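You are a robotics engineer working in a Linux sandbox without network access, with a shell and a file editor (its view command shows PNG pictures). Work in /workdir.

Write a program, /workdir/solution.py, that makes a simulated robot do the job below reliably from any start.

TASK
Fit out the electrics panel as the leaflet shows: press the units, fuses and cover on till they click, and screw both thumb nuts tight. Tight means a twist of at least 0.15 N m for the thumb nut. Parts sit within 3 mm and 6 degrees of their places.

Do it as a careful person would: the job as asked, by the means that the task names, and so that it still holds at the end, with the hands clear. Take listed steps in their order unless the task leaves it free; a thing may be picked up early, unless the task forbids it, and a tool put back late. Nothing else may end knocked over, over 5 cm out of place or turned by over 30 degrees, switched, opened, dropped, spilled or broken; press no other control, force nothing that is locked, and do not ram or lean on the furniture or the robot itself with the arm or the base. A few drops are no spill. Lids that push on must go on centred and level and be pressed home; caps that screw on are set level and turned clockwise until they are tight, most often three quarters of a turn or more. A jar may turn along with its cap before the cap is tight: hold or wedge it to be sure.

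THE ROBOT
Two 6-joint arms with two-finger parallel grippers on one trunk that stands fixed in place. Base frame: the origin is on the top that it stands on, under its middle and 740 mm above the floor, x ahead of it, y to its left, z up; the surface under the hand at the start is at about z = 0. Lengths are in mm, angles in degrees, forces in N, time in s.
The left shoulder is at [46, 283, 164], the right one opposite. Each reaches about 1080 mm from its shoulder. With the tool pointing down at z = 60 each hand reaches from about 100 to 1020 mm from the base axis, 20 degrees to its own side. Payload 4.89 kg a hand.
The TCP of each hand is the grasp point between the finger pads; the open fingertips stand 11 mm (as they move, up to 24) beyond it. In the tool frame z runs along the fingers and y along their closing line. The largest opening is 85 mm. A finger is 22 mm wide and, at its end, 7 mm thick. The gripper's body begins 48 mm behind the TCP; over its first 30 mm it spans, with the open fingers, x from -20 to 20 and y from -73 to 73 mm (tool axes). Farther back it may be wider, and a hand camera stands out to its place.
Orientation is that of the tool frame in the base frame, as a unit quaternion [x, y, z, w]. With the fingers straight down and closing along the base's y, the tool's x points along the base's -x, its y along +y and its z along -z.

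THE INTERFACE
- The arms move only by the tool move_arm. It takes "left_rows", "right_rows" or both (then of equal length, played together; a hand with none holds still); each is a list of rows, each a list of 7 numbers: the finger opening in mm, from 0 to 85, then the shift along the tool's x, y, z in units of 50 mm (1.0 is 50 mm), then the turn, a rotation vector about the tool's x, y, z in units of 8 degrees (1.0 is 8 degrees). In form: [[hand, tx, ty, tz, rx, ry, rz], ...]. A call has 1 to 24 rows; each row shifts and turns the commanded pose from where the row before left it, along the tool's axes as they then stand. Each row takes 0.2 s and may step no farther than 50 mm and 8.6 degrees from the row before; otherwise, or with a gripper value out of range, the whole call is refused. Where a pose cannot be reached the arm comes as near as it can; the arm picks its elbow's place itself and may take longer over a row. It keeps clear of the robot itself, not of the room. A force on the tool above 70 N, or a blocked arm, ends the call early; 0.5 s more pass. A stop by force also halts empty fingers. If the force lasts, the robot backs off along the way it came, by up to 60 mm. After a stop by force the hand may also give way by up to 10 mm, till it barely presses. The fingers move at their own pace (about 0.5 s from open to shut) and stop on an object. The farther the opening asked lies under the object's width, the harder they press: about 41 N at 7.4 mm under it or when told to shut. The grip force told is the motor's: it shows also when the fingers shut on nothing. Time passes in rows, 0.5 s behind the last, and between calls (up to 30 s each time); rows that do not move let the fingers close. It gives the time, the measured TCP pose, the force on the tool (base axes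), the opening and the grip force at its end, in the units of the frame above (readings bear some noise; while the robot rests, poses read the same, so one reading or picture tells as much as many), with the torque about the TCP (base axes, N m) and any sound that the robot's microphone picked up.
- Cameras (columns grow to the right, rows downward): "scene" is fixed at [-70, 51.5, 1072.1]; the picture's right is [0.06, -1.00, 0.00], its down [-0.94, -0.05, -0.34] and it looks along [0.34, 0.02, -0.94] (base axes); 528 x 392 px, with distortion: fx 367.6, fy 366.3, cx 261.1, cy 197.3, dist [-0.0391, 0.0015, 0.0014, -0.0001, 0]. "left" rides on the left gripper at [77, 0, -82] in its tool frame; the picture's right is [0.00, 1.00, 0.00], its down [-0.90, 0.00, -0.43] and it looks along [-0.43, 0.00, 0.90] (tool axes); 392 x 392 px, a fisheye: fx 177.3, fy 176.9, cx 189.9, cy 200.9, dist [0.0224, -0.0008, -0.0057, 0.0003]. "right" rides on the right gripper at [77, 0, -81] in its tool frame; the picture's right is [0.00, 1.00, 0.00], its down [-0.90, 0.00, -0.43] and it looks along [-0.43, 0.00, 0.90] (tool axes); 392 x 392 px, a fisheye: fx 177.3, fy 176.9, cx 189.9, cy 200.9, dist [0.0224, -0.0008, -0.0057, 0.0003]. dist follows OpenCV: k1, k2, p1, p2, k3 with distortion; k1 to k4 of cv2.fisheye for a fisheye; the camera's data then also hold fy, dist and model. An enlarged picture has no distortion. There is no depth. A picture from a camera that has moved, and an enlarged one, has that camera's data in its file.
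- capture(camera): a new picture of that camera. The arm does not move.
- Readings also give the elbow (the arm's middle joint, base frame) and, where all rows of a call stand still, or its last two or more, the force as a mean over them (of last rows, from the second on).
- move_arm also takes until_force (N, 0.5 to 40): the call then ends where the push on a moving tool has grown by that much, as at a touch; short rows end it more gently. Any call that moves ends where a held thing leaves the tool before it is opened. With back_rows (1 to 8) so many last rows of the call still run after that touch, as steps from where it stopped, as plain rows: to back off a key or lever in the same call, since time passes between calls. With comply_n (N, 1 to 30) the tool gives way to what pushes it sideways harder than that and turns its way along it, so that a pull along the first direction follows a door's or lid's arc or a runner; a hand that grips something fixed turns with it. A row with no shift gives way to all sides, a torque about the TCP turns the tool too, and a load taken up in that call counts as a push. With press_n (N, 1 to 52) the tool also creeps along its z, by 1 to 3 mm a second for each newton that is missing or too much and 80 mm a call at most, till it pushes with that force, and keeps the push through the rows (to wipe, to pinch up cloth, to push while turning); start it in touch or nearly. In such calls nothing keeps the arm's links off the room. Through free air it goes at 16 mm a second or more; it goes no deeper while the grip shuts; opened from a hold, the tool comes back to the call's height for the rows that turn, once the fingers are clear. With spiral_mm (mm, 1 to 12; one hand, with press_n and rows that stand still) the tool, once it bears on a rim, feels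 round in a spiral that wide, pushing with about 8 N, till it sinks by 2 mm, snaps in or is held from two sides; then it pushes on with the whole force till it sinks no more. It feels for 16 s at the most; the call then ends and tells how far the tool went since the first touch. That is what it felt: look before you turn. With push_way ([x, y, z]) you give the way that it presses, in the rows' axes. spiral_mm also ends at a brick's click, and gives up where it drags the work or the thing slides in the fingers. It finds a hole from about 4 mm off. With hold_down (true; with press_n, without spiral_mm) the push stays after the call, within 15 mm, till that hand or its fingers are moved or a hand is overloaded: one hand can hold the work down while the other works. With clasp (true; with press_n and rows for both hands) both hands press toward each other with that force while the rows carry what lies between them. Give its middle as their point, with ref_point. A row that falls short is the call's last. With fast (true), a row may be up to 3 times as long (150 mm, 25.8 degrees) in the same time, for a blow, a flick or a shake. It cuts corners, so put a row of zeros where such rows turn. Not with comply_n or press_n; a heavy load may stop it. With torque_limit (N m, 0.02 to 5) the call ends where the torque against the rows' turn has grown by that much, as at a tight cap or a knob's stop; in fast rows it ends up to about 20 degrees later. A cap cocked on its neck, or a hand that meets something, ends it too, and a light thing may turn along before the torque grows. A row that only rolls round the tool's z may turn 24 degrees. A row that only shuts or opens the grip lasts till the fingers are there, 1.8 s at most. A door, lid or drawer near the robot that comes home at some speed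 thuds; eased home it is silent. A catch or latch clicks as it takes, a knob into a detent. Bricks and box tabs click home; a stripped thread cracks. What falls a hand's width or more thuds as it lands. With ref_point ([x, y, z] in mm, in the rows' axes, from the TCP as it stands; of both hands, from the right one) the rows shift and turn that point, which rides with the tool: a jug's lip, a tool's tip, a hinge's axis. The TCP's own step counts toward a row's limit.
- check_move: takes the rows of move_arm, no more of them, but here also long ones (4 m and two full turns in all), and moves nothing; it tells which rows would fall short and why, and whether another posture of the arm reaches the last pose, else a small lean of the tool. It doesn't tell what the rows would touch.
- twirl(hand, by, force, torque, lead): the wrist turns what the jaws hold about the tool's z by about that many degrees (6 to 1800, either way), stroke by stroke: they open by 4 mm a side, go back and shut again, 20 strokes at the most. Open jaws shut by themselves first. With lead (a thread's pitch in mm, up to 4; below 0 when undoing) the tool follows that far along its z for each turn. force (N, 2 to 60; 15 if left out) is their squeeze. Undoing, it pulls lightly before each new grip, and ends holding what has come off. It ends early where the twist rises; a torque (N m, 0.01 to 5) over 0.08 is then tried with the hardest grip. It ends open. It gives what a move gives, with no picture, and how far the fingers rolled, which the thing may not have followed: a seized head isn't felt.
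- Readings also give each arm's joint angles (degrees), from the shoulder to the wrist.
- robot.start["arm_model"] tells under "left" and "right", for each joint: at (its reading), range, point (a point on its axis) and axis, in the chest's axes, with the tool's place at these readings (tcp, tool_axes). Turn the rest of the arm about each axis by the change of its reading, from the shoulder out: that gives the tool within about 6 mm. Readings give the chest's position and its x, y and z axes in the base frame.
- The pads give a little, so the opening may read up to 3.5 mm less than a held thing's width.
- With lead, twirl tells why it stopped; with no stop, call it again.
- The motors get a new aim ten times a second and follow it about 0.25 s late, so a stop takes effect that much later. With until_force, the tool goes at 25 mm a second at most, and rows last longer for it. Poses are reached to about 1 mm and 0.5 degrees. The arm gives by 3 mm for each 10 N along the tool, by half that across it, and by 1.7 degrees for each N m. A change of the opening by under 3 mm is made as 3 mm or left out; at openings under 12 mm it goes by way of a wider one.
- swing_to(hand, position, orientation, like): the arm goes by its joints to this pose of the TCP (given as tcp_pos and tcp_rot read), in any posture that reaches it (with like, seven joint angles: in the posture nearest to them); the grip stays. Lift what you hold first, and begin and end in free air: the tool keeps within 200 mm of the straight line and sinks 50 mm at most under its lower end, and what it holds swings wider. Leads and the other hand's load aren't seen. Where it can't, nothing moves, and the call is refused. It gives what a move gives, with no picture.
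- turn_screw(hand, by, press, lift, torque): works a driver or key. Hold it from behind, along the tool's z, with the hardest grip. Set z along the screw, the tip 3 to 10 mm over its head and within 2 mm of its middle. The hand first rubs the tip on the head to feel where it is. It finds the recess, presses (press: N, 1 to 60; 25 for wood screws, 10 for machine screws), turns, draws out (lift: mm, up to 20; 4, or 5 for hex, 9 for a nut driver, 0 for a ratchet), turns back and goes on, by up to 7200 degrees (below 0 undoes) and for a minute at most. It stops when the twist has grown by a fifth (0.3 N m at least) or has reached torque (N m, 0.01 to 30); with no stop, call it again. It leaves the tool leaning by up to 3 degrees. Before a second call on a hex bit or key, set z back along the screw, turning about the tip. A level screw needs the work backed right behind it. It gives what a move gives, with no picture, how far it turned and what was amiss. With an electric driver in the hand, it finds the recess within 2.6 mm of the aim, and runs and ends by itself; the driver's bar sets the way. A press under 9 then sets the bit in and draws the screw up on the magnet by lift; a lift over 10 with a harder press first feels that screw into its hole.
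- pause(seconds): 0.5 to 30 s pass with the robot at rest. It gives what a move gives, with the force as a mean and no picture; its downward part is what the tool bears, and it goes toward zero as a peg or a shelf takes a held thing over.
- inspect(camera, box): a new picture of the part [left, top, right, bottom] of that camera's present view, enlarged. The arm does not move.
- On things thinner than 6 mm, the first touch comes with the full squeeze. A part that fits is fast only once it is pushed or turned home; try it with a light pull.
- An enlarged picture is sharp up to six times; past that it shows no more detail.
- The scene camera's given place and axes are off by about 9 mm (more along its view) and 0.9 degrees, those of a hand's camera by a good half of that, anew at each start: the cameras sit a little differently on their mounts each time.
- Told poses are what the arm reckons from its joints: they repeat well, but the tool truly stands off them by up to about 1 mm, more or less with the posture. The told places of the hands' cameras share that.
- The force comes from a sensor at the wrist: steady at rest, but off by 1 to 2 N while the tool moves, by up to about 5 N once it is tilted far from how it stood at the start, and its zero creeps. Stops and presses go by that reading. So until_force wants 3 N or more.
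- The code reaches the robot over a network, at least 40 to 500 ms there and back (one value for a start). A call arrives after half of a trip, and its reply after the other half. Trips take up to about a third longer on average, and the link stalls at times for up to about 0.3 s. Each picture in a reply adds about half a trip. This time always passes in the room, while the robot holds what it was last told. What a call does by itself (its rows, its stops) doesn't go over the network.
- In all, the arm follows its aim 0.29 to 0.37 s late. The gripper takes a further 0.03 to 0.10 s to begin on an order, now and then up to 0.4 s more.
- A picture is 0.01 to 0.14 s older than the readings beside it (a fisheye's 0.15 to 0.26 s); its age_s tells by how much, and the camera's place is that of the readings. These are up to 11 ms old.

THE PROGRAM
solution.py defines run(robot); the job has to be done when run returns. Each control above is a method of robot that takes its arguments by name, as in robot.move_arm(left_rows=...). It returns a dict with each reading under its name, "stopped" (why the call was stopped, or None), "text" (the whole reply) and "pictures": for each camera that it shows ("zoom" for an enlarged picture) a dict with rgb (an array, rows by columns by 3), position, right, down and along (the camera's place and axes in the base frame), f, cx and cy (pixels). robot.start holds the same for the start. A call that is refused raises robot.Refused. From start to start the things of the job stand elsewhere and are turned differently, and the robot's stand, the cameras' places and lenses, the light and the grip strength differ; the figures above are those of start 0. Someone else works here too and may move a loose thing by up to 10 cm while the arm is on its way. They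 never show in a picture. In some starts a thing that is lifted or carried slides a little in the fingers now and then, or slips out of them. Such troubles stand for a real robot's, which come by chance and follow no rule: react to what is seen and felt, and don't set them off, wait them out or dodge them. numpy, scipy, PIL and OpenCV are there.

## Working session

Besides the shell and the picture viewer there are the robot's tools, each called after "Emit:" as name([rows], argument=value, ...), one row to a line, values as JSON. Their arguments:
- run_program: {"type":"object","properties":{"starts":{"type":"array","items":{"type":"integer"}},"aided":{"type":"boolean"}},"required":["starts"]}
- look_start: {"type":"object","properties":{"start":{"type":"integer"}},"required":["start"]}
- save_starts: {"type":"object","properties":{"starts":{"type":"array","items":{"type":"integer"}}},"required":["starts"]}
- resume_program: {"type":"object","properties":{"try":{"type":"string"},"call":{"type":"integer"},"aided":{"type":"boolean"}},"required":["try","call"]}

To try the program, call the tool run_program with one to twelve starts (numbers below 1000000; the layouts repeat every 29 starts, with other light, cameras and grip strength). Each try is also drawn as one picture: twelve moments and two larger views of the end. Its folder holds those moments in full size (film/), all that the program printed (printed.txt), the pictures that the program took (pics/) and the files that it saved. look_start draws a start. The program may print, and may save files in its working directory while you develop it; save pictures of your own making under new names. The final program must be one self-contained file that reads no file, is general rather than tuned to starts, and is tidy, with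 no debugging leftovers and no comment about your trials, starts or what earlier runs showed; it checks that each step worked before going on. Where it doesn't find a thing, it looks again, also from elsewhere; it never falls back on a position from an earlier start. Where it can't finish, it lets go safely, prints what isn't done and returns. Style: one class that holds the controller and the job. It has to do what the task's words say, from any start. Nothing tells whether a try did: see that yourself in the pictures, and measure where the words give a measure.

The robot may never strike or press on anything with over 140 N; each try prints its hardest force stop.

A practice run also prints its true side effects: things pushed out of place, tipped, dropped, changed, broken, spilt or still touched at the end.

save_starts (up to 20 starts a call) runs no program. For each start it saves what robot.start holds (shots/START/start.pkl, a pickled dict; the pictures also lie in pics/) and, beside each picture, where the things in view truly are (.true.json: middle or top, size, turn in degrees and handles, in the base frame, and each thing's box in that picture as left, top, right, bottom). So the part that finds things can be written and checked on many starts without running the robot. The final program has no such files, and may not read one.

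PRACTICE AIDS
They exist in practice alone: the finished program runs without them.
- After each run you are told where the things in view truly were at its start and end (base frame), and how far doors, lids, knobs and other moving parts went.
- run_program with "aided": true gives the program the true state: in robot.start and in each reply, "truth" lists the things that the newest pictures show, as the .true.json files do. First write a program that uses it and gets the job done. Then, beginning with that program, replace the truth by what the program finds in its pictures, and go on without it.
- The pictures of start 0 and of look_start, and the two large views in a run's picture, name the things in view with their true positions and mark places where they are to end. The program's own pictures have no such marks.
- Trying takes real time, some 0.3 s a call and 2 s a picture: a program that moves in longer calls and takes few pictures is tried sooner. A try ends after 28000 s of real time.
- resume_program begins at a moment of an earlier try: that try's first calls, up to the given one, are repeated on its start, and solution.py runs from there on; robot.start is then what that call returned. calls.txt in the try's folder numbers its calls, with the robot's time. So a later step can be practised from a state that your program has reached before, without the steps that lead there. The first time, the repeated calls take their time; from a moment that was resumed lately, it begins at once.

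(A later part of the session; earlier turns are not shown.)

View /workdir/dev/a.png

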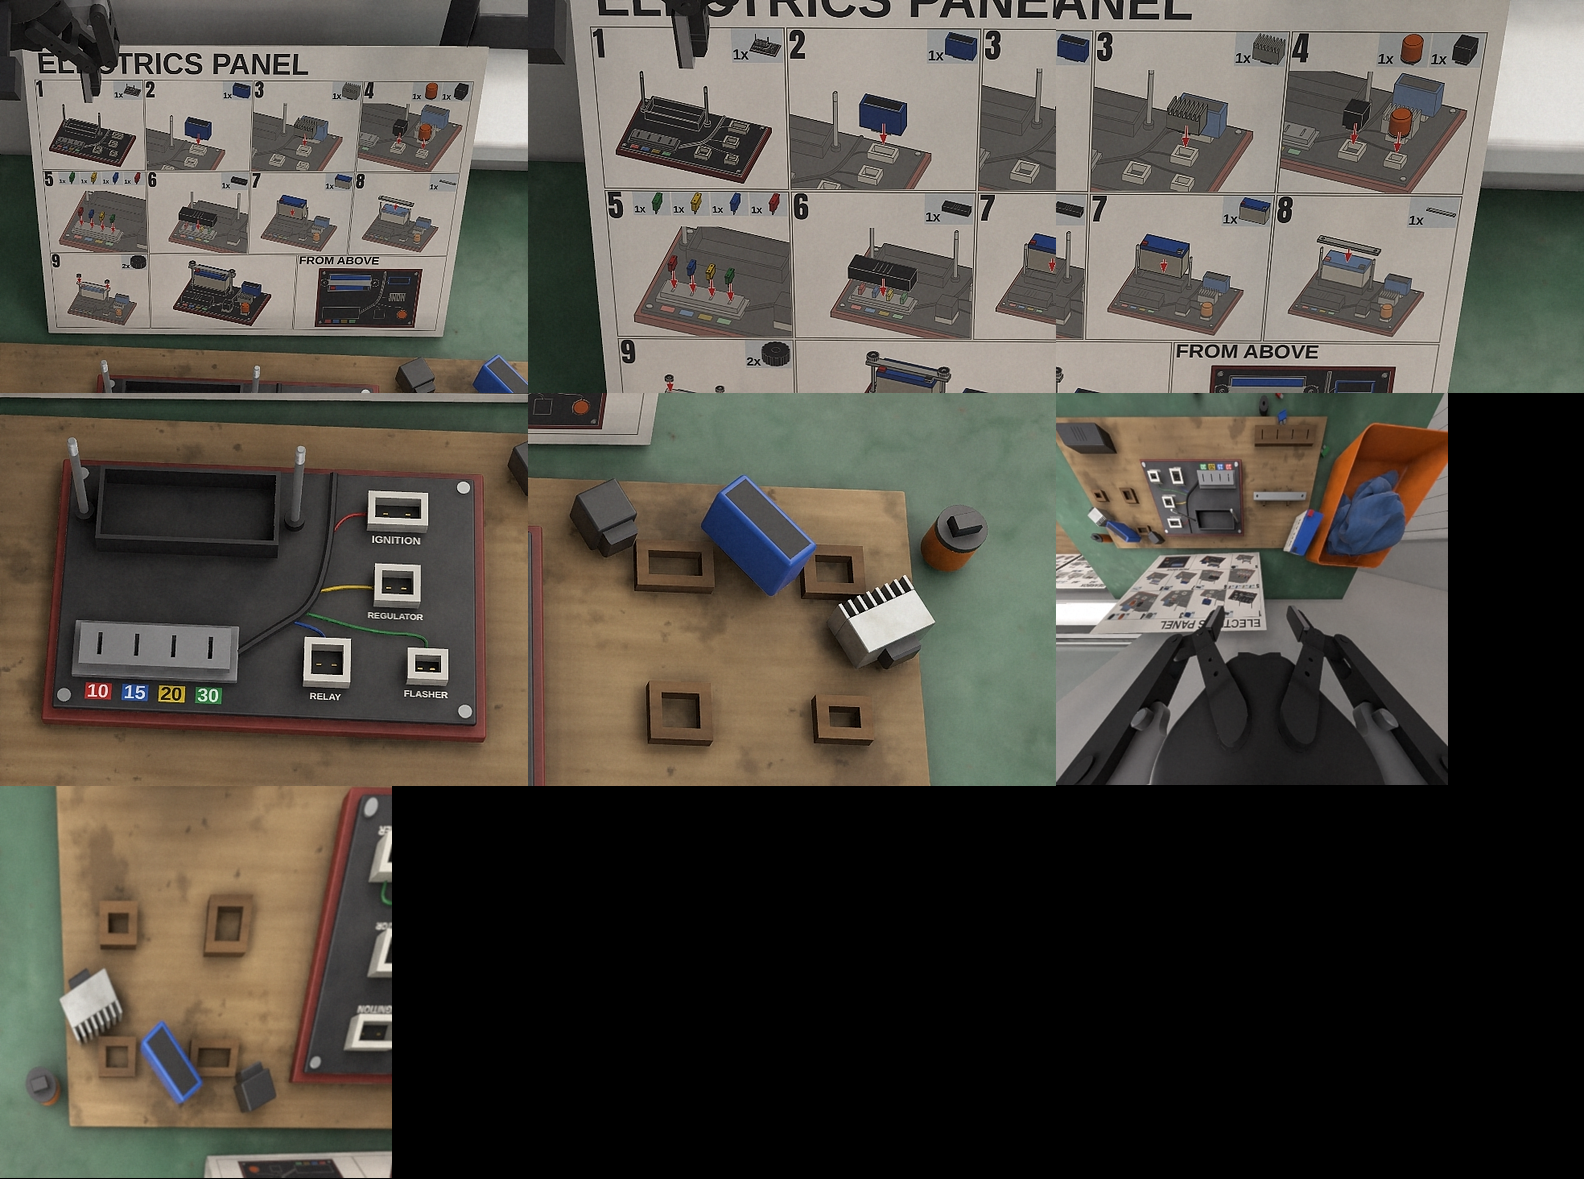

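```bash
cd /workdir; cat > dev/lib0.py <<'E'
import numpy as np, pickle, os
from scipy.spatial.transform import Rotation as Rot
def pose(r,h):
    T=np.eye(4); T[:3,:3]=Rot.from_quat(r[h+'_tcp_rot']).as_matrix(); T[:3,3]=r[h+'_tcp_pos']; return T
DOWN=np.diag([-1.,1,-1])
def mk(p,yaw=0,tilt=0,roll=0):
    T=np.eye(4); T[:3,:3]=Rot.from_euler('z',yaw,degrees=True).as_matrix()@DOWN@Rot.from_euler('YX',[tilt,roll],degrees=True).as_matrix(); T[:3,3]=p; return T
class B:
    def __init__(s,robot):
        s.robot=robot; s.r=robot.start; s.g={h:85 for h in('left','right')}
    def rows(s,h,T,g=None,step=45):
        A=pose(s.r,h); g=s.g[h] if g is None else g; s.g[h]=g
        rv=Rot.from_matrix(A[:3,:3].T@T[:3,:3]).as_rotvec(); d=T[:3,3]-A[:3,3]
        n=int(max(1,np.ceil(np.linalg.norm(d)/step),np.ceil(np.degrees(np.linalg.norm(rv))/8)))
        out=[];R=A[:3,:3]
        for i in range(n):
            out.append([g,*(R.T@d/n/50),*(np.degrees(rv)/n/8)]); R=R@Rot.from_rotvec(rv/n).as_matrix()
        return [[float(v) for v in r] for r in out]
    def go(s,h,T,g=None,step=45,**k):
        rows=s.rows(h,T,g,step)
        for i in range(0,len(rows),24):
            s.r=s.robot.move_arm(**{h+'_rows':rows[i:i+24]},**k)
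            if s.r['stopped']: print('STOP',s.r['stopped']); break
        P=pose(s.r,h)
        print(h,'err',np.round(P[:3,3]-T[:3,3],2),np.round(np.degrees(Rot.from_matrix(P[:3,:3].T@T[:3,:3]).as_rotvec()),2),s.r[h+'_joint angles'])
        return s.r
E
cat > solution.py <<'E'
import numpy as np, pickle, sys, os, time
def run(robot):
    print(os.getcwd(), os.listdir('.'), os.cpu_count(), os.path.exists('/workdir/dev'))
    print([a for a in dir(robot) if not a.startswith('_')])
    sys.path.insert(0,'/workdir/dev')
    from lib0 import B,mk
    b=B(robot)
    t=time.time()
    r=b.go('right',mk([400,-250,250],0))
    print(time.time()-t, r['text'], r['pictures'].keys())
    t=time.time()
    r=b.go('right',mk([300,50,250],90))
    print(time.time()-t, r['text'], r['pictures'].keys())
    t=time.time()
    r=robot.capture(camera='right')
    print(time.time()-t, r['text'], r['pictures'].keys(), r.keys())
    t=time.time()
    r=robot.inspect(camera='right',box=[150,100,230,180])
    print(time.time()-t, r['text'], r['pictures'].keys(), r.keys())
    t=time.time()
    r=robot.pause(seconds=0.5)
    print(time.time()-t, r['text'], r['pictures'].keys(), r.keys())
    r=robot.check_move(right_rows=[[85,0,0,-30,0,0,0]])
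    print(r)
E
```

```text
(no output)
```

Emit:
run_program(starts=[0])

```text
start 0: the program ran to its end; ended at 7 s after 6 calls; force stops 0; side effects: none; picture: runs/005_start0/film.png
truly, at the start (base frame, mm): bike battery middle [459.0, 393.0, 58.0], turned -16.0 degrees; battery clamp bar middle [348.0, 317.0, 26.0], turned -90.0 degrees; thumb nut middle [171.0, 259.0, 7.0], turned 170.0 degrees; thumb nut middle [139.0, 91.0, 7.0], turned 59.0 degrees; red blade fuse middle [145.0, 300.0, 3.0], turned 61.0 degrees; blue blade fuse middle [194.0, 308.0, 15.0], turned 20.0 degrees; yellow blade fuse middle [110.0, 14.0, 3.0], turned 157.0 degrees; green blade fuse middle [241.0, 440.0, 3.0], turned -130.0 degrees; fuse cover middle [233.0, -210.0, 25.0], turned -90.0 degrees; ignition unit middle [448.0, -215.0, 38.0], turned 41.0 degrees; finned regulator middle [399.0, -291.0, 25.0], turned 117.0 degrees; starter relay middle [463.0, -129.0, 26.0], turned -142.0 degrees; flasher can middle [463.0, -339.0, 22.0], turned -75.0 degrees; electrics leaflet middle [617.0, 52.0, 133.0], turned -88.0 degrees; electrics panel middle [363.0, 55.0, 76.0], turned -90.0 degrees; electrics board middle [343.0, 55.0, 11.0], turned -90.0 degrees
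truly, at the end (base frame, mm): bike battery middle [459.0, 393.0, 58.0], turned -16.0 degrees; battery clamp bar middle [348.0, 317.0, 26.0], turned -90.0 degrees; thumb nut middle [171.0, 259.0, 7.0], turned 170.0 degrees; thumb nut middle [139.0, 91.0, 7.0], turned 59.0 degrees; red blade fuse middle [145.0, 300.0, 3.0], turned 61.0 degrees; blue blade fuse middle [194.0, 308.0, 15.0], turned 20.0 degrees; yellow blade fuse middle [110.0, 14.0, 3.0], turned 157.0 degrees; green blade fuse middle [241.0, 440.0, 3.0], turned -130.0 degrees; fuse cover middle [233.0, -210.0, 25.0], turned -90.0 degrees; ignition unit middle [448.0, -215.0, 38.0], turned 41.0 degrees; finned regulator middle [399.0, -291.0, 25.0], turned 117.0 degrees; starter relay middle [463.0, -129.0, 26.0], turned -142.0 degrees; flasher can middle [463.0, -339.0, 22.0], turned -75.0 degrees; electrics panel middle [363.0, 55.0, 76.0], turned -90.0 degrees; electrics board middle [343.0, 55.0, 11.0], turned -90.0 degrees; electrics leaflet middle [617.0, 52.0, 133.0], turned -88.0 degrees
01, 0.02, 0.0]
left_opening: 85.2
left_grasp_force: 0.0
left_joint angles: [5.7, 4.6, 0.0, 88.2, 92.8, 90.1, 5.6]
left_elbow: [92.9, 409.9, 588.0]
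right_tcp_pos: [299.8, 50.9, 251.4]
right_tcp_rot: [0.708, -0.706, -0.001, -0.003]
right_contact_force: [0.6, -0.1, 0.5]
right_ft_torque: [0.04, 0.09, 0.0]
right_opening: 85.2
right_grasp_force: 0.1
right_joint angles: [48.3, 3.9, 0.0, 100.1, 104.4, 89.9, -41.8]
right_elbow: [74.0, -394.0, 588.0]
right joints allow a turn about the tool's z of: [210.0, -130.0]
chest position: [0.1, -0.0, 163.9]
chest axes: [[1.0, 0.0, 0.0], [0.0, 1.0, 0.0], [0.0, 0.0, 1.0]] dict_keys([])
0.6644892692565918 taken dict_keys(['right']) dict_keys(['stopped', 'text', 'taken', 'pictures'])
0.39271044731140137 4.18 times; it has an f, cx and cy of its own dict_keys(['zoom']) dict_keys(['stopped', 'text', '4.18 times; it has an f, cx and cy of its own', 'pictures'])
0.5670816898345947 clock: 6.7
left_tcp_pos: [569.9, 235.2, 326.1]
left_tcp_rot: [0.0, 1.0, 0.0, 0.0]
left_contact_force: [0.1, 0.0, -0.1]
left_mean force: [-0.07, 0.11, -0.13]
left_ft_torque: [0.01, 0.04, 0.0]
left_opening: 85.2
left_grasp_force: 0.1
left_joint angles: [5.6, 4.6, 0.0, 88.2, 92.8, 90.0, 5.6]
left_elbow: [92.9, 409.9, 588.0]
right_tcp_pos: [299.9, 50.6, 251.6]
right_tcp_rot: [-0.706, 0.708, 0.002, 0.004]
right_contact_force: [0.2, -0.1, 0.5]
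right_mean force: [0.11, -0.04, 0.25]
right_ft_torque: [0.02, 0.02, 0.01]
right_opening: 85.2
right_grasp_force: 0.0
right_joint angles: [48.2, 3.8, 0.0, 100.2, 104.5, 89.8, -41.7]
right_elbow: [74.0, -394.0, 588.0]
chest position: [0.1, -0.0, 163.9]
chest axes: [[1.0, 0.0, 0.0], [0.0, 1.0, 0.0], [0.0, 0.0, 1.0]] dict_keys([]) dict_keys(['stopped', 'text', 'clock', 'left_tcp_pos', 'left_tcp_rot', 'left_contact_force', 'left_mean force', 'left_ft_torque', 'left_opening', 'left_grasp_force', 'left_joint angles', 'left_elbow', 'right_tcp_pos', 'right_tcp_rot', 'right_contact_force', 'right_mean force', 'right_ft_torque', 'right_opening', 'right_grasp_force', 'right_joint angles', 'right_elbow', 'chest position', 'chest axes', 'pictures'])
{'stopped': None, 'text': 'right hand would fall short: row 1 (row 1: joint 3 at its end (1 is at the shoulder); short by 1121.0 mm and 0.0 degrees; no clear posture reaches the last pose from here)', 'right hand would fall short': 'row 1 (row 1: joint 3 at its end (1 is at the shoulder); short by 1121.0 mm and 0.0 degrees; no clear posture reaches the last pose from here)', 'pictures': {}}
```

```bash
cd /workdir; head -50 runs/005_start0/printed.txt; ls runs/005_start0/pics
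```

```text
/workdir/runs/005_start0 ['.link', 'solution.py', 'printed.txt', 'pics'] 2 True
['Refused', 'start']
right err [ 0.2 -0.1 -0.3] [-0.23  0.11  0.  ] [6.1, -17.6, 0.0, 119.0, 101.5, 90.2, 6.1]
0.5675733089447021 clock: 1.9
left_tcp_pos: [569.9, 235.0, 326.1]
left_tcp_rot: [0.0, 1.0, 0.0, 0.0]
left_contact_force: [0.0, -0.2, 0.1]
left_ft_torque: [0.04, 0.0, 0.0]
left_opening: 85.2
left_grasp_force: 0.1
left_joint angles: [5.6, 4.6, 0.0, 88.2, 92.8, 90.0, 5.6]
left_elbow: [94.2, 410.1, 588.0]
right_tcp_pos: [400.2, -250.1, 249.7]
right_tcp_rot: [0.0, 1.0, -0.002, 0.001]
right_contact_force: [0.1, 0.2, 0.0]
right_ft_torque: [0.0, 0.02, 0.02]
right_opening: 85.2
right_grasp_force: 0.1
right_joint angles: [6.1, -17.6, 0.0, 119.0, 101.5, 90.2, 6.1]
right_elbow: [-68.2, -427.0, 569.1]
right joints allow a turn about the tool's z of: [170.0, -180.0]
chest position: [0.1, -0.0, 163.9]
chest axes: [[1.0, -0.0001, 0.0], [0.0001, 1.0, 0.0], [0.0, 0.0, 1.0]] dict_keys([])
right err [-0.2  0.9  1.4] [-0.16  0.32  0.16] [48.3, 3.9, 0.0, 100.1, 104.4, 89.9, -41.8]
1.1393613815307617 clock: 5.1
left_tcp_pos: [569.9, 235.2, 326.1]
left_tcp_rot: [0.0, 1.0, 0.001, 0.0]
left_contact_force: [0.1, 0.0, -0.1]
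left_ft_torque: [-0.01, 0.02, 0.0]
left_opening: 85.2
left_grasp_force: 0.0
left_joint angles: [5.7, 4.6, 0.0, 88.2, 92.8, 90.1, 5.6]
left_elbow: [92.9, 409.9, 588.0]
right_tcp_pos: [299.8, 50.9, 251.4]
right_tcp_rot: [0.708, -0.706, -0.001, -0.003]
right_contact_force: [0.6, -0.1, 0.5]
right_ft_torque: [0.04, 0.09, 0.0]
right_opening: 85.2
right_grasp_force: 0.1
right_joint angles: [48.3, 3.9, 0.0, 100.1, 104.4, 89.9, -41.8]
right_elbow: [74.0, -394.0, 588.0]
right joints allow a turn about the tool's z of: [210.0, -130.0]
chest position: [0.1, -0.0, 163.9]
chest axes: [[1.0, 0.0, 0.0], [0.0, 1.0, 0.0], [0.0, 0.0, 1.0]] dict_keys([])
0.6644892692565918 taken dict_keys(['right']) dict_keys(['stopped', 'text', 'taken', 'pictures'])
0.39271044731140137 4.18 times; it has an f, cx and cy of its own dict_keys(['zoom']) dict_keys(['stopped', 'text', '4.18 times; it has an f, cx and cy of its own', 'pictures'])
0.5670816898345947 clock: 6.7
left_tcp_pos: [569.9, 235.2, 326.1]
left_tcp_rot: [0.0, 1.0, 0.0, 0.0]
left_contact_force: [0.1, 0.0, -0.1]
000_left.json
000_left.png
000_right.json
000_right.png
000_scene.json
000_scene.png
004_right.json
004_right.png
005_zoom.json
005_zoom.png
```

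View /workdir/runs/005_start0/film.png

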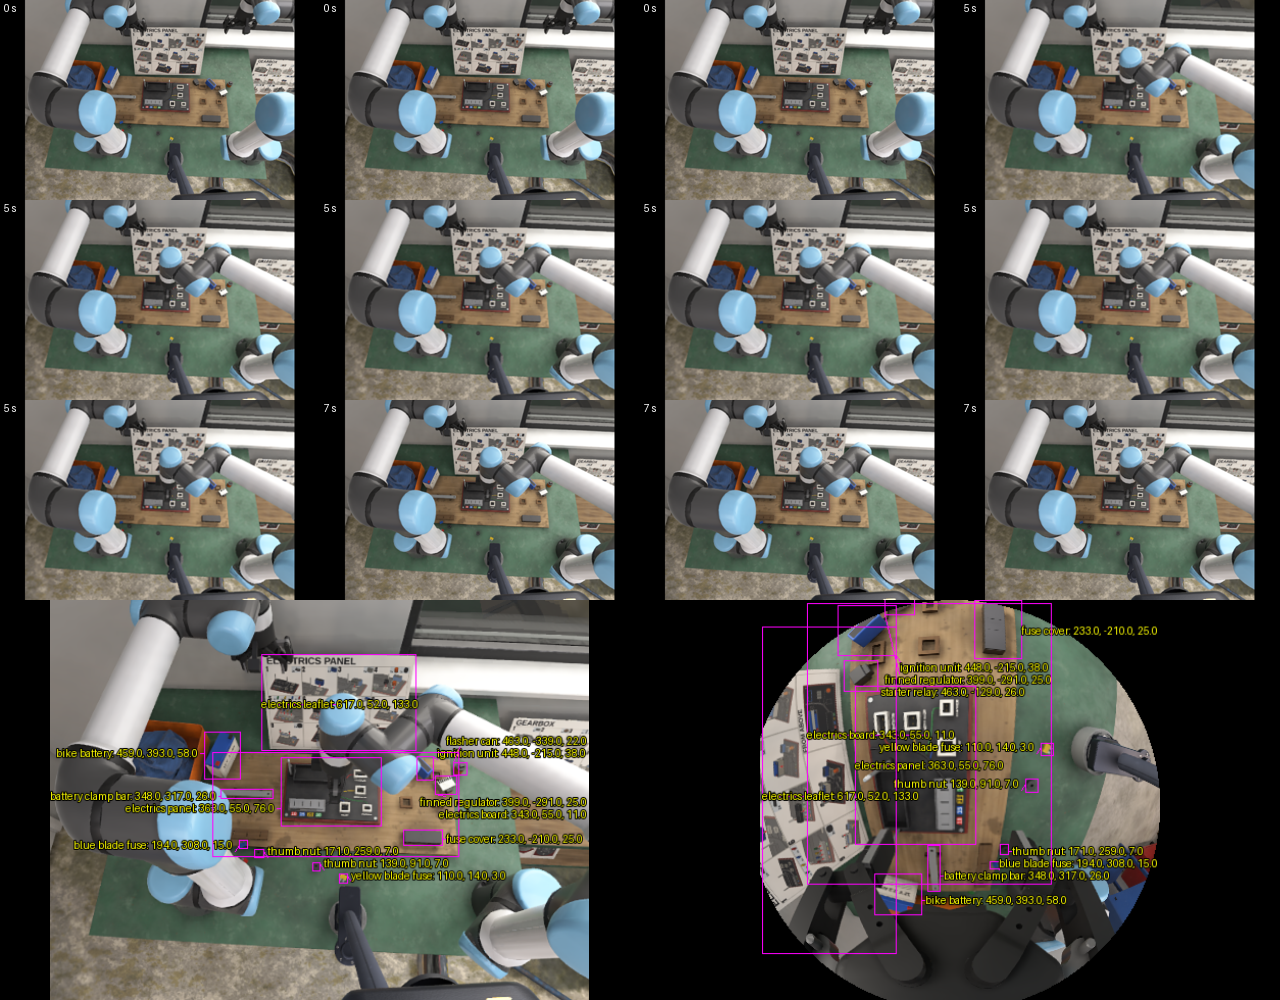

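```bash
cd /workdir; cat >> dev/lib0.py <<'E'

import cv2
def cam_of(p):
    T=np.eye(4); T[:3,0]=p['right']; T[:3,1]=p['down']; T[:3,2]=p['along']; T[:3,3]=p['position']
    u,_,v=np.linalg.svd(T[:3,:3]); T[:3,:3]=u@v
    return T
def fish(p,v):
    v=np.asarray(v,float); r=np.hypot(v[...,0],v[...,1]); th=np.arctan2(r,v[...,2]); k=p['dist']
    d=th*(1+k[0]*th**2+k[1]*th**4+k[2]*th**6+k[3]*th**8)/np.maximum(r,1e-9)
    return np.stack([p['cx']+p['f']*d*v[...,0],p['cy']+p['fy']*d*v[...,1]],-1)
class C(B):
    def __init__(s,robot):
        super().__init__(robot); s.shots=[]
        st=robot.start
        s.lens={h:st['pictures'][h] for h in('left','right') if h in st['pictures']}
        s.mount={h:np.linalg.inv(pose(st,h))@cam_of(st['pictures'][h]) for h in s.lens}
    def settle(s):
        s.r=s.robot.pause(seconds=0.5)
    def zoom(s,h,P,rad,tag=''):
        Cm=pose(s.r,h)@s.mount[h]
        v=Cm[:3,:3].T@(np.array(P,float)-Cm[:3,3])
        uv=fish(s.lens[h],v); w=177*np.arctan(rad/np.linalg.norm(v))
        box=[float(x) for x in np.clip([uv[0]-w,uv[1]-w,uv[0]+w,uv[1]+w],0,392)]
        r=s.robot.inspect(camera=h,box=[int(round(b)) for b in box]); p=r['pictures']['zoom']
        p=dict(p,hand=h,tcp=pose(s.r,h),box=box,tag=tag,opening=s.r[h+'_opening'],other=pose(s.r,'left' if h=='right' else 'right'),truth=r.get('truth'))
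        s.shots.append(p); return p
    def cap(s,h,tag=''):
        r=s.robot.capture(camera=h); p=r['pictures'][h]
        p=dict(p,hand=h,tcp=pose(s.r,h) if h!='scene' else None,tag=tag,truth=r.get('truth')); s.shots.append(p); return p
    def view(s,h,P,dist,yaw,tilt=0,roll=0):
        """tool pose whose camera looks at P along its axis"""
        T=mk([0,0,0],yaw,tilt,roll); Cm=T@s.mount[h]
        T[:3,3]=np.array(P)-dist*Cm[:3,2]-Cm[:3,3]
        return T
    def save(s,name='shots.pkl'):
        pickle.dump(s.shots,open(name,'wb'))
E
cat > solution.py <<'E'
import numpy as np, pickle, sys, os, time
def run(robot):
    sys.path.insert(0,'/workdir/dev')
    from lib0 import C,mk
    b=C(robot)
    h='right'
    b.go('left',mk([450,450,330],0))
    # units
    for name,P in [('reg',[399,-291,25]),('fla',[463,-339,22]),('ign',[448,-215,38]),('rel',[463,-129,26]),('cov',[233,-210,25])]:
        for yaw in (0,90):
            b.go(h,b.view(h,P,220,yaw)); b.settle(); b.zoom(h,P,45 if name!='cov' else 65,name)
    for yaw in (0,90,150):
        b.go(h,mk([330,0,250],yaw))
        for name,P in [('s1',[420,-30,35]),('s2',[365,-30,35]),('s3',[305,10,35]),('s4',[305,-55,35]),('fb',[315,125,35]),('tray',[415,115,35])]:
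            T=b.view(h,P,240 if name!='tray' else 290,yaw)
            T[2,3]=max(T[2,3],180)
            b.go(h,T); b.settle(); b.zoom(h,P,40 if name[0]=='s' else 70 if name=='fb' else 100,name)
    b.go(h,mk([250,100,250],90))
    for name,P in [('nut',[139,91,7]),('fuse',[110,14,3])]:
        b.go(h,b.view(h,P,160,90)); b.settle(); b.zoom(h,P,25,name)
    b.go(h,mk([300,0,250],150)); b.settle(); b.cap(h)
    b.save()
E
cat > dev/sheet.py <<'E'
import sys,pickle,cv2,numpy as np
def sheet(ims,out,cols=4,tags=None,size=392):
    L=[]
    for i,im in enumerate(ims):
        k=size/max(im.shape[:2]); im=cv2.resize(im,None,fx=k,fy=k,interpolation=cv2.INTER_CUBIC if k>1 else cv2.INTER_AREA)
        im=cv2.copyMakeBorder(im,0,size-im.shape[0],0,size-im.shape[1],0)
        cv2.putText(im,str(tags[i] if tags else i),(3,14),0,0.5,(255,255,0),1); L.append(im)
    while len(L)%cols: L.append(L[0]*0)
    cv2.imwrite(out,np.vstack([np.hstack(L[i:i+cols]) for i in range(0,len(L),cols)])[:,:,::-1])
if __name__=='__main__':
    S=pickle.load(open(sys.argv[1],'rb')); idx=eval(sys.argv[2]) if len(sys.argv)>2 else range(len(S))
    idx=[i for i in idx if i<len(S)]
    sheet([S[i]['rgb'] for i in idx],sys.argv[5] if len(sys.argv)>5 else '/workdir/dev/a.png',int(sys.argv[3]) if len(sys.argv)>3 else 4,[f"{i} {S[i].get('tag','')} f{S[i]['f']:.0f}" for i in idx],int(sys.argv[4]) if len(sys.argv)>4 else 392)
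E
```

```text
(no output)
```

Emit:
run_program(starts=[0], aided=true)

```text
start 0: the program ran to its end; ended at 116 s after 98 calls; force stops 0; side effects: none; picture: runs/006_start0/film.png
truly, at the start (base frame, mm): bike battery middle [459.0, 393.0, 58.0], turned -16.0 degrees; battery clamp bar middle [348.0, 317.0, 26.0], turned -90.0 degrees; thumb nut middle [171.0, 259.0, 7.0], turned 170.0 degrees; thumb nut middle [139.0, 91.0, 7.0], turned 59.0 degrees; red blade fuse middle [145.0, 300.0, 3.0], turned 61.0 degrees; blue blade fuse middle [194.0, 308.0, 15.0], turned 20.0 degrees; yellow blade fuse middle [110.0, 14.0, 3.0], turned 157.0 degrees; green blade fuse middle [241.0, 440.0, 3.0], turned -130.0 degrees; fuse cover middle [233.0, -210.0, 25.0], turned -90.0 degrees; ignition unit middle [448.0, -215.0, 38.0], turned 41.0 degrees; finned regulator middle [399.0, -291.0, 25.0], turned 117.0 degrees; starter relay middle [463.0, -129.0, 26.0], turned -142.0 degrees; flasher can middle [463.0, -339.0, 22.0], turned -75.0 degrees; electrics leaflet middle [617.0, 52.0, 133.0], turned -88.0 degrees; electrics panel middle [363.0, 55.0, 76.0], turned -90.0 degrees; electrics board middle [343.0, 55.0, 11.0], turned -90.0 degrees
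truly, at the end (base frame, mm): bike battery middle [459.0, 393.0, 58.0], turned -16.0 degrees; battery clamp bar middle [348.0, 317.0, 26.0], turned -90.0 degrees; thumb nut middle [171.0, 259.0, 7.0], turned 170.0 degrees; thumb nut middle [139.0, 91.0, 7.0], turned 59.0 degrees; red blade fuse middle [145.0, 300.0, 3.0], turned 61.0 degrees; blue blade fuse middle [194.0, 308.0, 15.0], turned 20.0 degrees; yellow blade fuse middle [110.0, 14.0, 3.0], turned 157.0 degrees; green blade fuse middle [241.0, 440.0, 3.0], turned -130.0 degrees; fuse cover middle [233.0, -210.0, 25.0], turned -90.0 degrees; ignition unit middle [448.0, -215.0, 38.0], turned 41.0 degrees; finned regulator middle [399.0, -291.0, 25.0], turned 117.0 degrees; starter relay middle [463.0, -129.0, 26.0], turned -142.0 degrees; flasher can middle [463.0, -339.0, 22.0], turned -75.0 degrees; electrics panel middle [363.0, 55.0, 76.0], turned -90.0 degrees; electrics board middle [343.0, 55.0, 11.0], turned -90.0 degrees; blue work shirt middle [430.0, 587.0, 48.0], its own corners (two of the hem, then the upper outer ends) [[428.0, 682.0, 8.0], [449.0, 575.0, 6.0], [305.0, 675.0, 16.0], [495.0, 653.0, 5.0]], the middle of its top edge [390.0, 478.0, 8.0], 12% lying open
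69  0.14] [-0.23  0.11 -0.11] [23.0, -35.7, 0.0, 144.3, 108.5, 90.2, 23.1]
right err [-0.31  0.6  -0.46] [ 0.16  0.16 -0.16] [16.6, -36.4, 0.0, 144.5, 108.0, 89.8, -73.4]
right err [-1.1 -0.4  1.1] [0.   0.   0.23] [41.8, 0.0, 0.0, 104.2, 104.2, 90.0, 41.5]
right err [ 0.44  0.24 -0.3 ] [ 0.11  0.11 -0.11] [34.4, 5.4, 0.0, 109.6, 115.1, 90.0, 34.5]
right err [-0.16 -0.26 -0.2 ] [ 0.11 -0.11 -0.11] [38.2, 0.7, 0.0, 114.6, 115.2, 89.9, 38.4]
right err [-0.76 -0.26  0.1 ] [-0.11  0.11  0.34] [47.1, 1.1, 0.0, 114.1, 115.2, 90.1, 46.8]
right err [ 0.04 -0.76 -0.4 ] [ 0.11 -0.11 -0.23] [40.7, -7.2, 0.0, 121.9, 114.7, 89.8, 40.9]
right err [-0.86  0.44  0.3 ] [ 0.   -0.11  0.23] [54.3, 15.6, 0.0, 97.1, 112.6, 90.0, 54.2]
right err [ 0.45 -0.19  1.12] [ 0.23  0.34 -0.23] [47.7, 17.1, 0.0, 89.5, 106.9, 90.1, 47.9]
right err [ 0.3 -0.  -0.1] [ 0.08 -0.24  0.32] [41.7, 0.3, 0.0, 104.0, 104.1, 90.1, -48.5]
right err [ 0.16 -0.46  0.2 ] [ 0.32  0.32 -0.32] [29.8, 5.0, 0.0, 109.8, 114.7, 89.5, -59.9]
right err [-0.34 -0.06 -0.1 ] [-0.16 -0.16  0.16] [33.7, 0.0, 0.0, 115.3, 115.3, 90.2, -56.4]
right err [0.06 0.54 0.7 ] [-0.16 -0.16  0.16] [42.4, -0.3, 0.0, 115.5, 115.1, 90.3, -47.7]
right err [-1.34 -0.36 -1.1 ] [ 0.    0.65 -0.32] [35.1, -8.7, 0.0, 123.4, 115.0, 89.5, -54.5]
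right err [-0.24 -0.06 -1.1 ] [-0.   -0.16  0.08] [50.4, 13.8, 0.0, 99.5, 113.3, 90.0, -39.7]
right err [ 1.09 -0.15  0.52] [0.08 0.08 0.16] [40.9, 15.3, 0.0, 91.9, 107.2, 89.9, -49.2]
right err [-0.7  0.1  0.5] [ 0.33 -0.09 -0.27] [41.9, 0.2, 0.0, 103.9, 104.0, 90.2, -108.0]
right err [ 0.9   0.89 -0.5 ] [-0.05  0.25 -0.16] [29.9, 8.8, 0.0, 105.7, 114.3, 89.7, -119.9]
right err [ 0.1  -1.01  0.4 ] [-0.22  0.06  0.34] [33.1, 3.3, 0.0, 111.8, 115.2, 89.9, -117.1]
right err [-0.7   0.29 -0.7 ] [-0.09 -0.33 -0.27] [41.7, 2.9, 0.0, 112.3, 115.4, 90.3, -108.1]
right err [-0.1  -0.31 -0.1 ] [-0.22  0.06  0.2 ] [34.8, -4.8, 0.0, 119.8, 115.2, 89.8, -115.4]
right err [-0.2   0.69  0.  ] [ 0.05 -0.25  0.2 ] [49.6, 16.7, 0.0, 95.5, 112.2, 90.2, -100.7]
right err [ 0.26 -1.48 -0.88] [ 0.26  0.52 -0.27] [39.9, 21.4, 0.0, 83.8, 104.7, 89.6, -109.9]
right err [-0.4  0.7 -0.4] [-0.49 -0.32 -0.32] [56.3, 7.8, 0.0, 96.0, 103.8, 90.6, -33.4]
right err [-1.32 -1.03  0.25] [ 0.08 -0.24  0.16] [66.7, 15.5, 0.0, 116.2, 131.5, 90.0, -23.6]
right err [-0.22 -0.43 -0.95] [0.16 0.32 0.16] [65.9, 6.3, 0.0, 129.2, 135.7, 89.7, -24.4]
right err [-0.2 -1.1  1.2] [-0.28 -0.16  0.34] [44.1, -2.4, 0.0, 106.5, 104.5, 90.1, -106.1]
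```

```bash
cd /workdir; python3 dev/sheet.py runs/006_start0/shots.pkl "list(range(10))+[28,29]" 4 480 dev/a.png;  python3 dev/sheet.py runs/006_start0/shots.pkl "list(range(10,22))" 4 480 dev/b.png; python3 dev/sheet.py runs/006_start0/shots.pkl "list(range(22,28))+[30]" 4 480 dev/c.png
```

```text
(no output)
```

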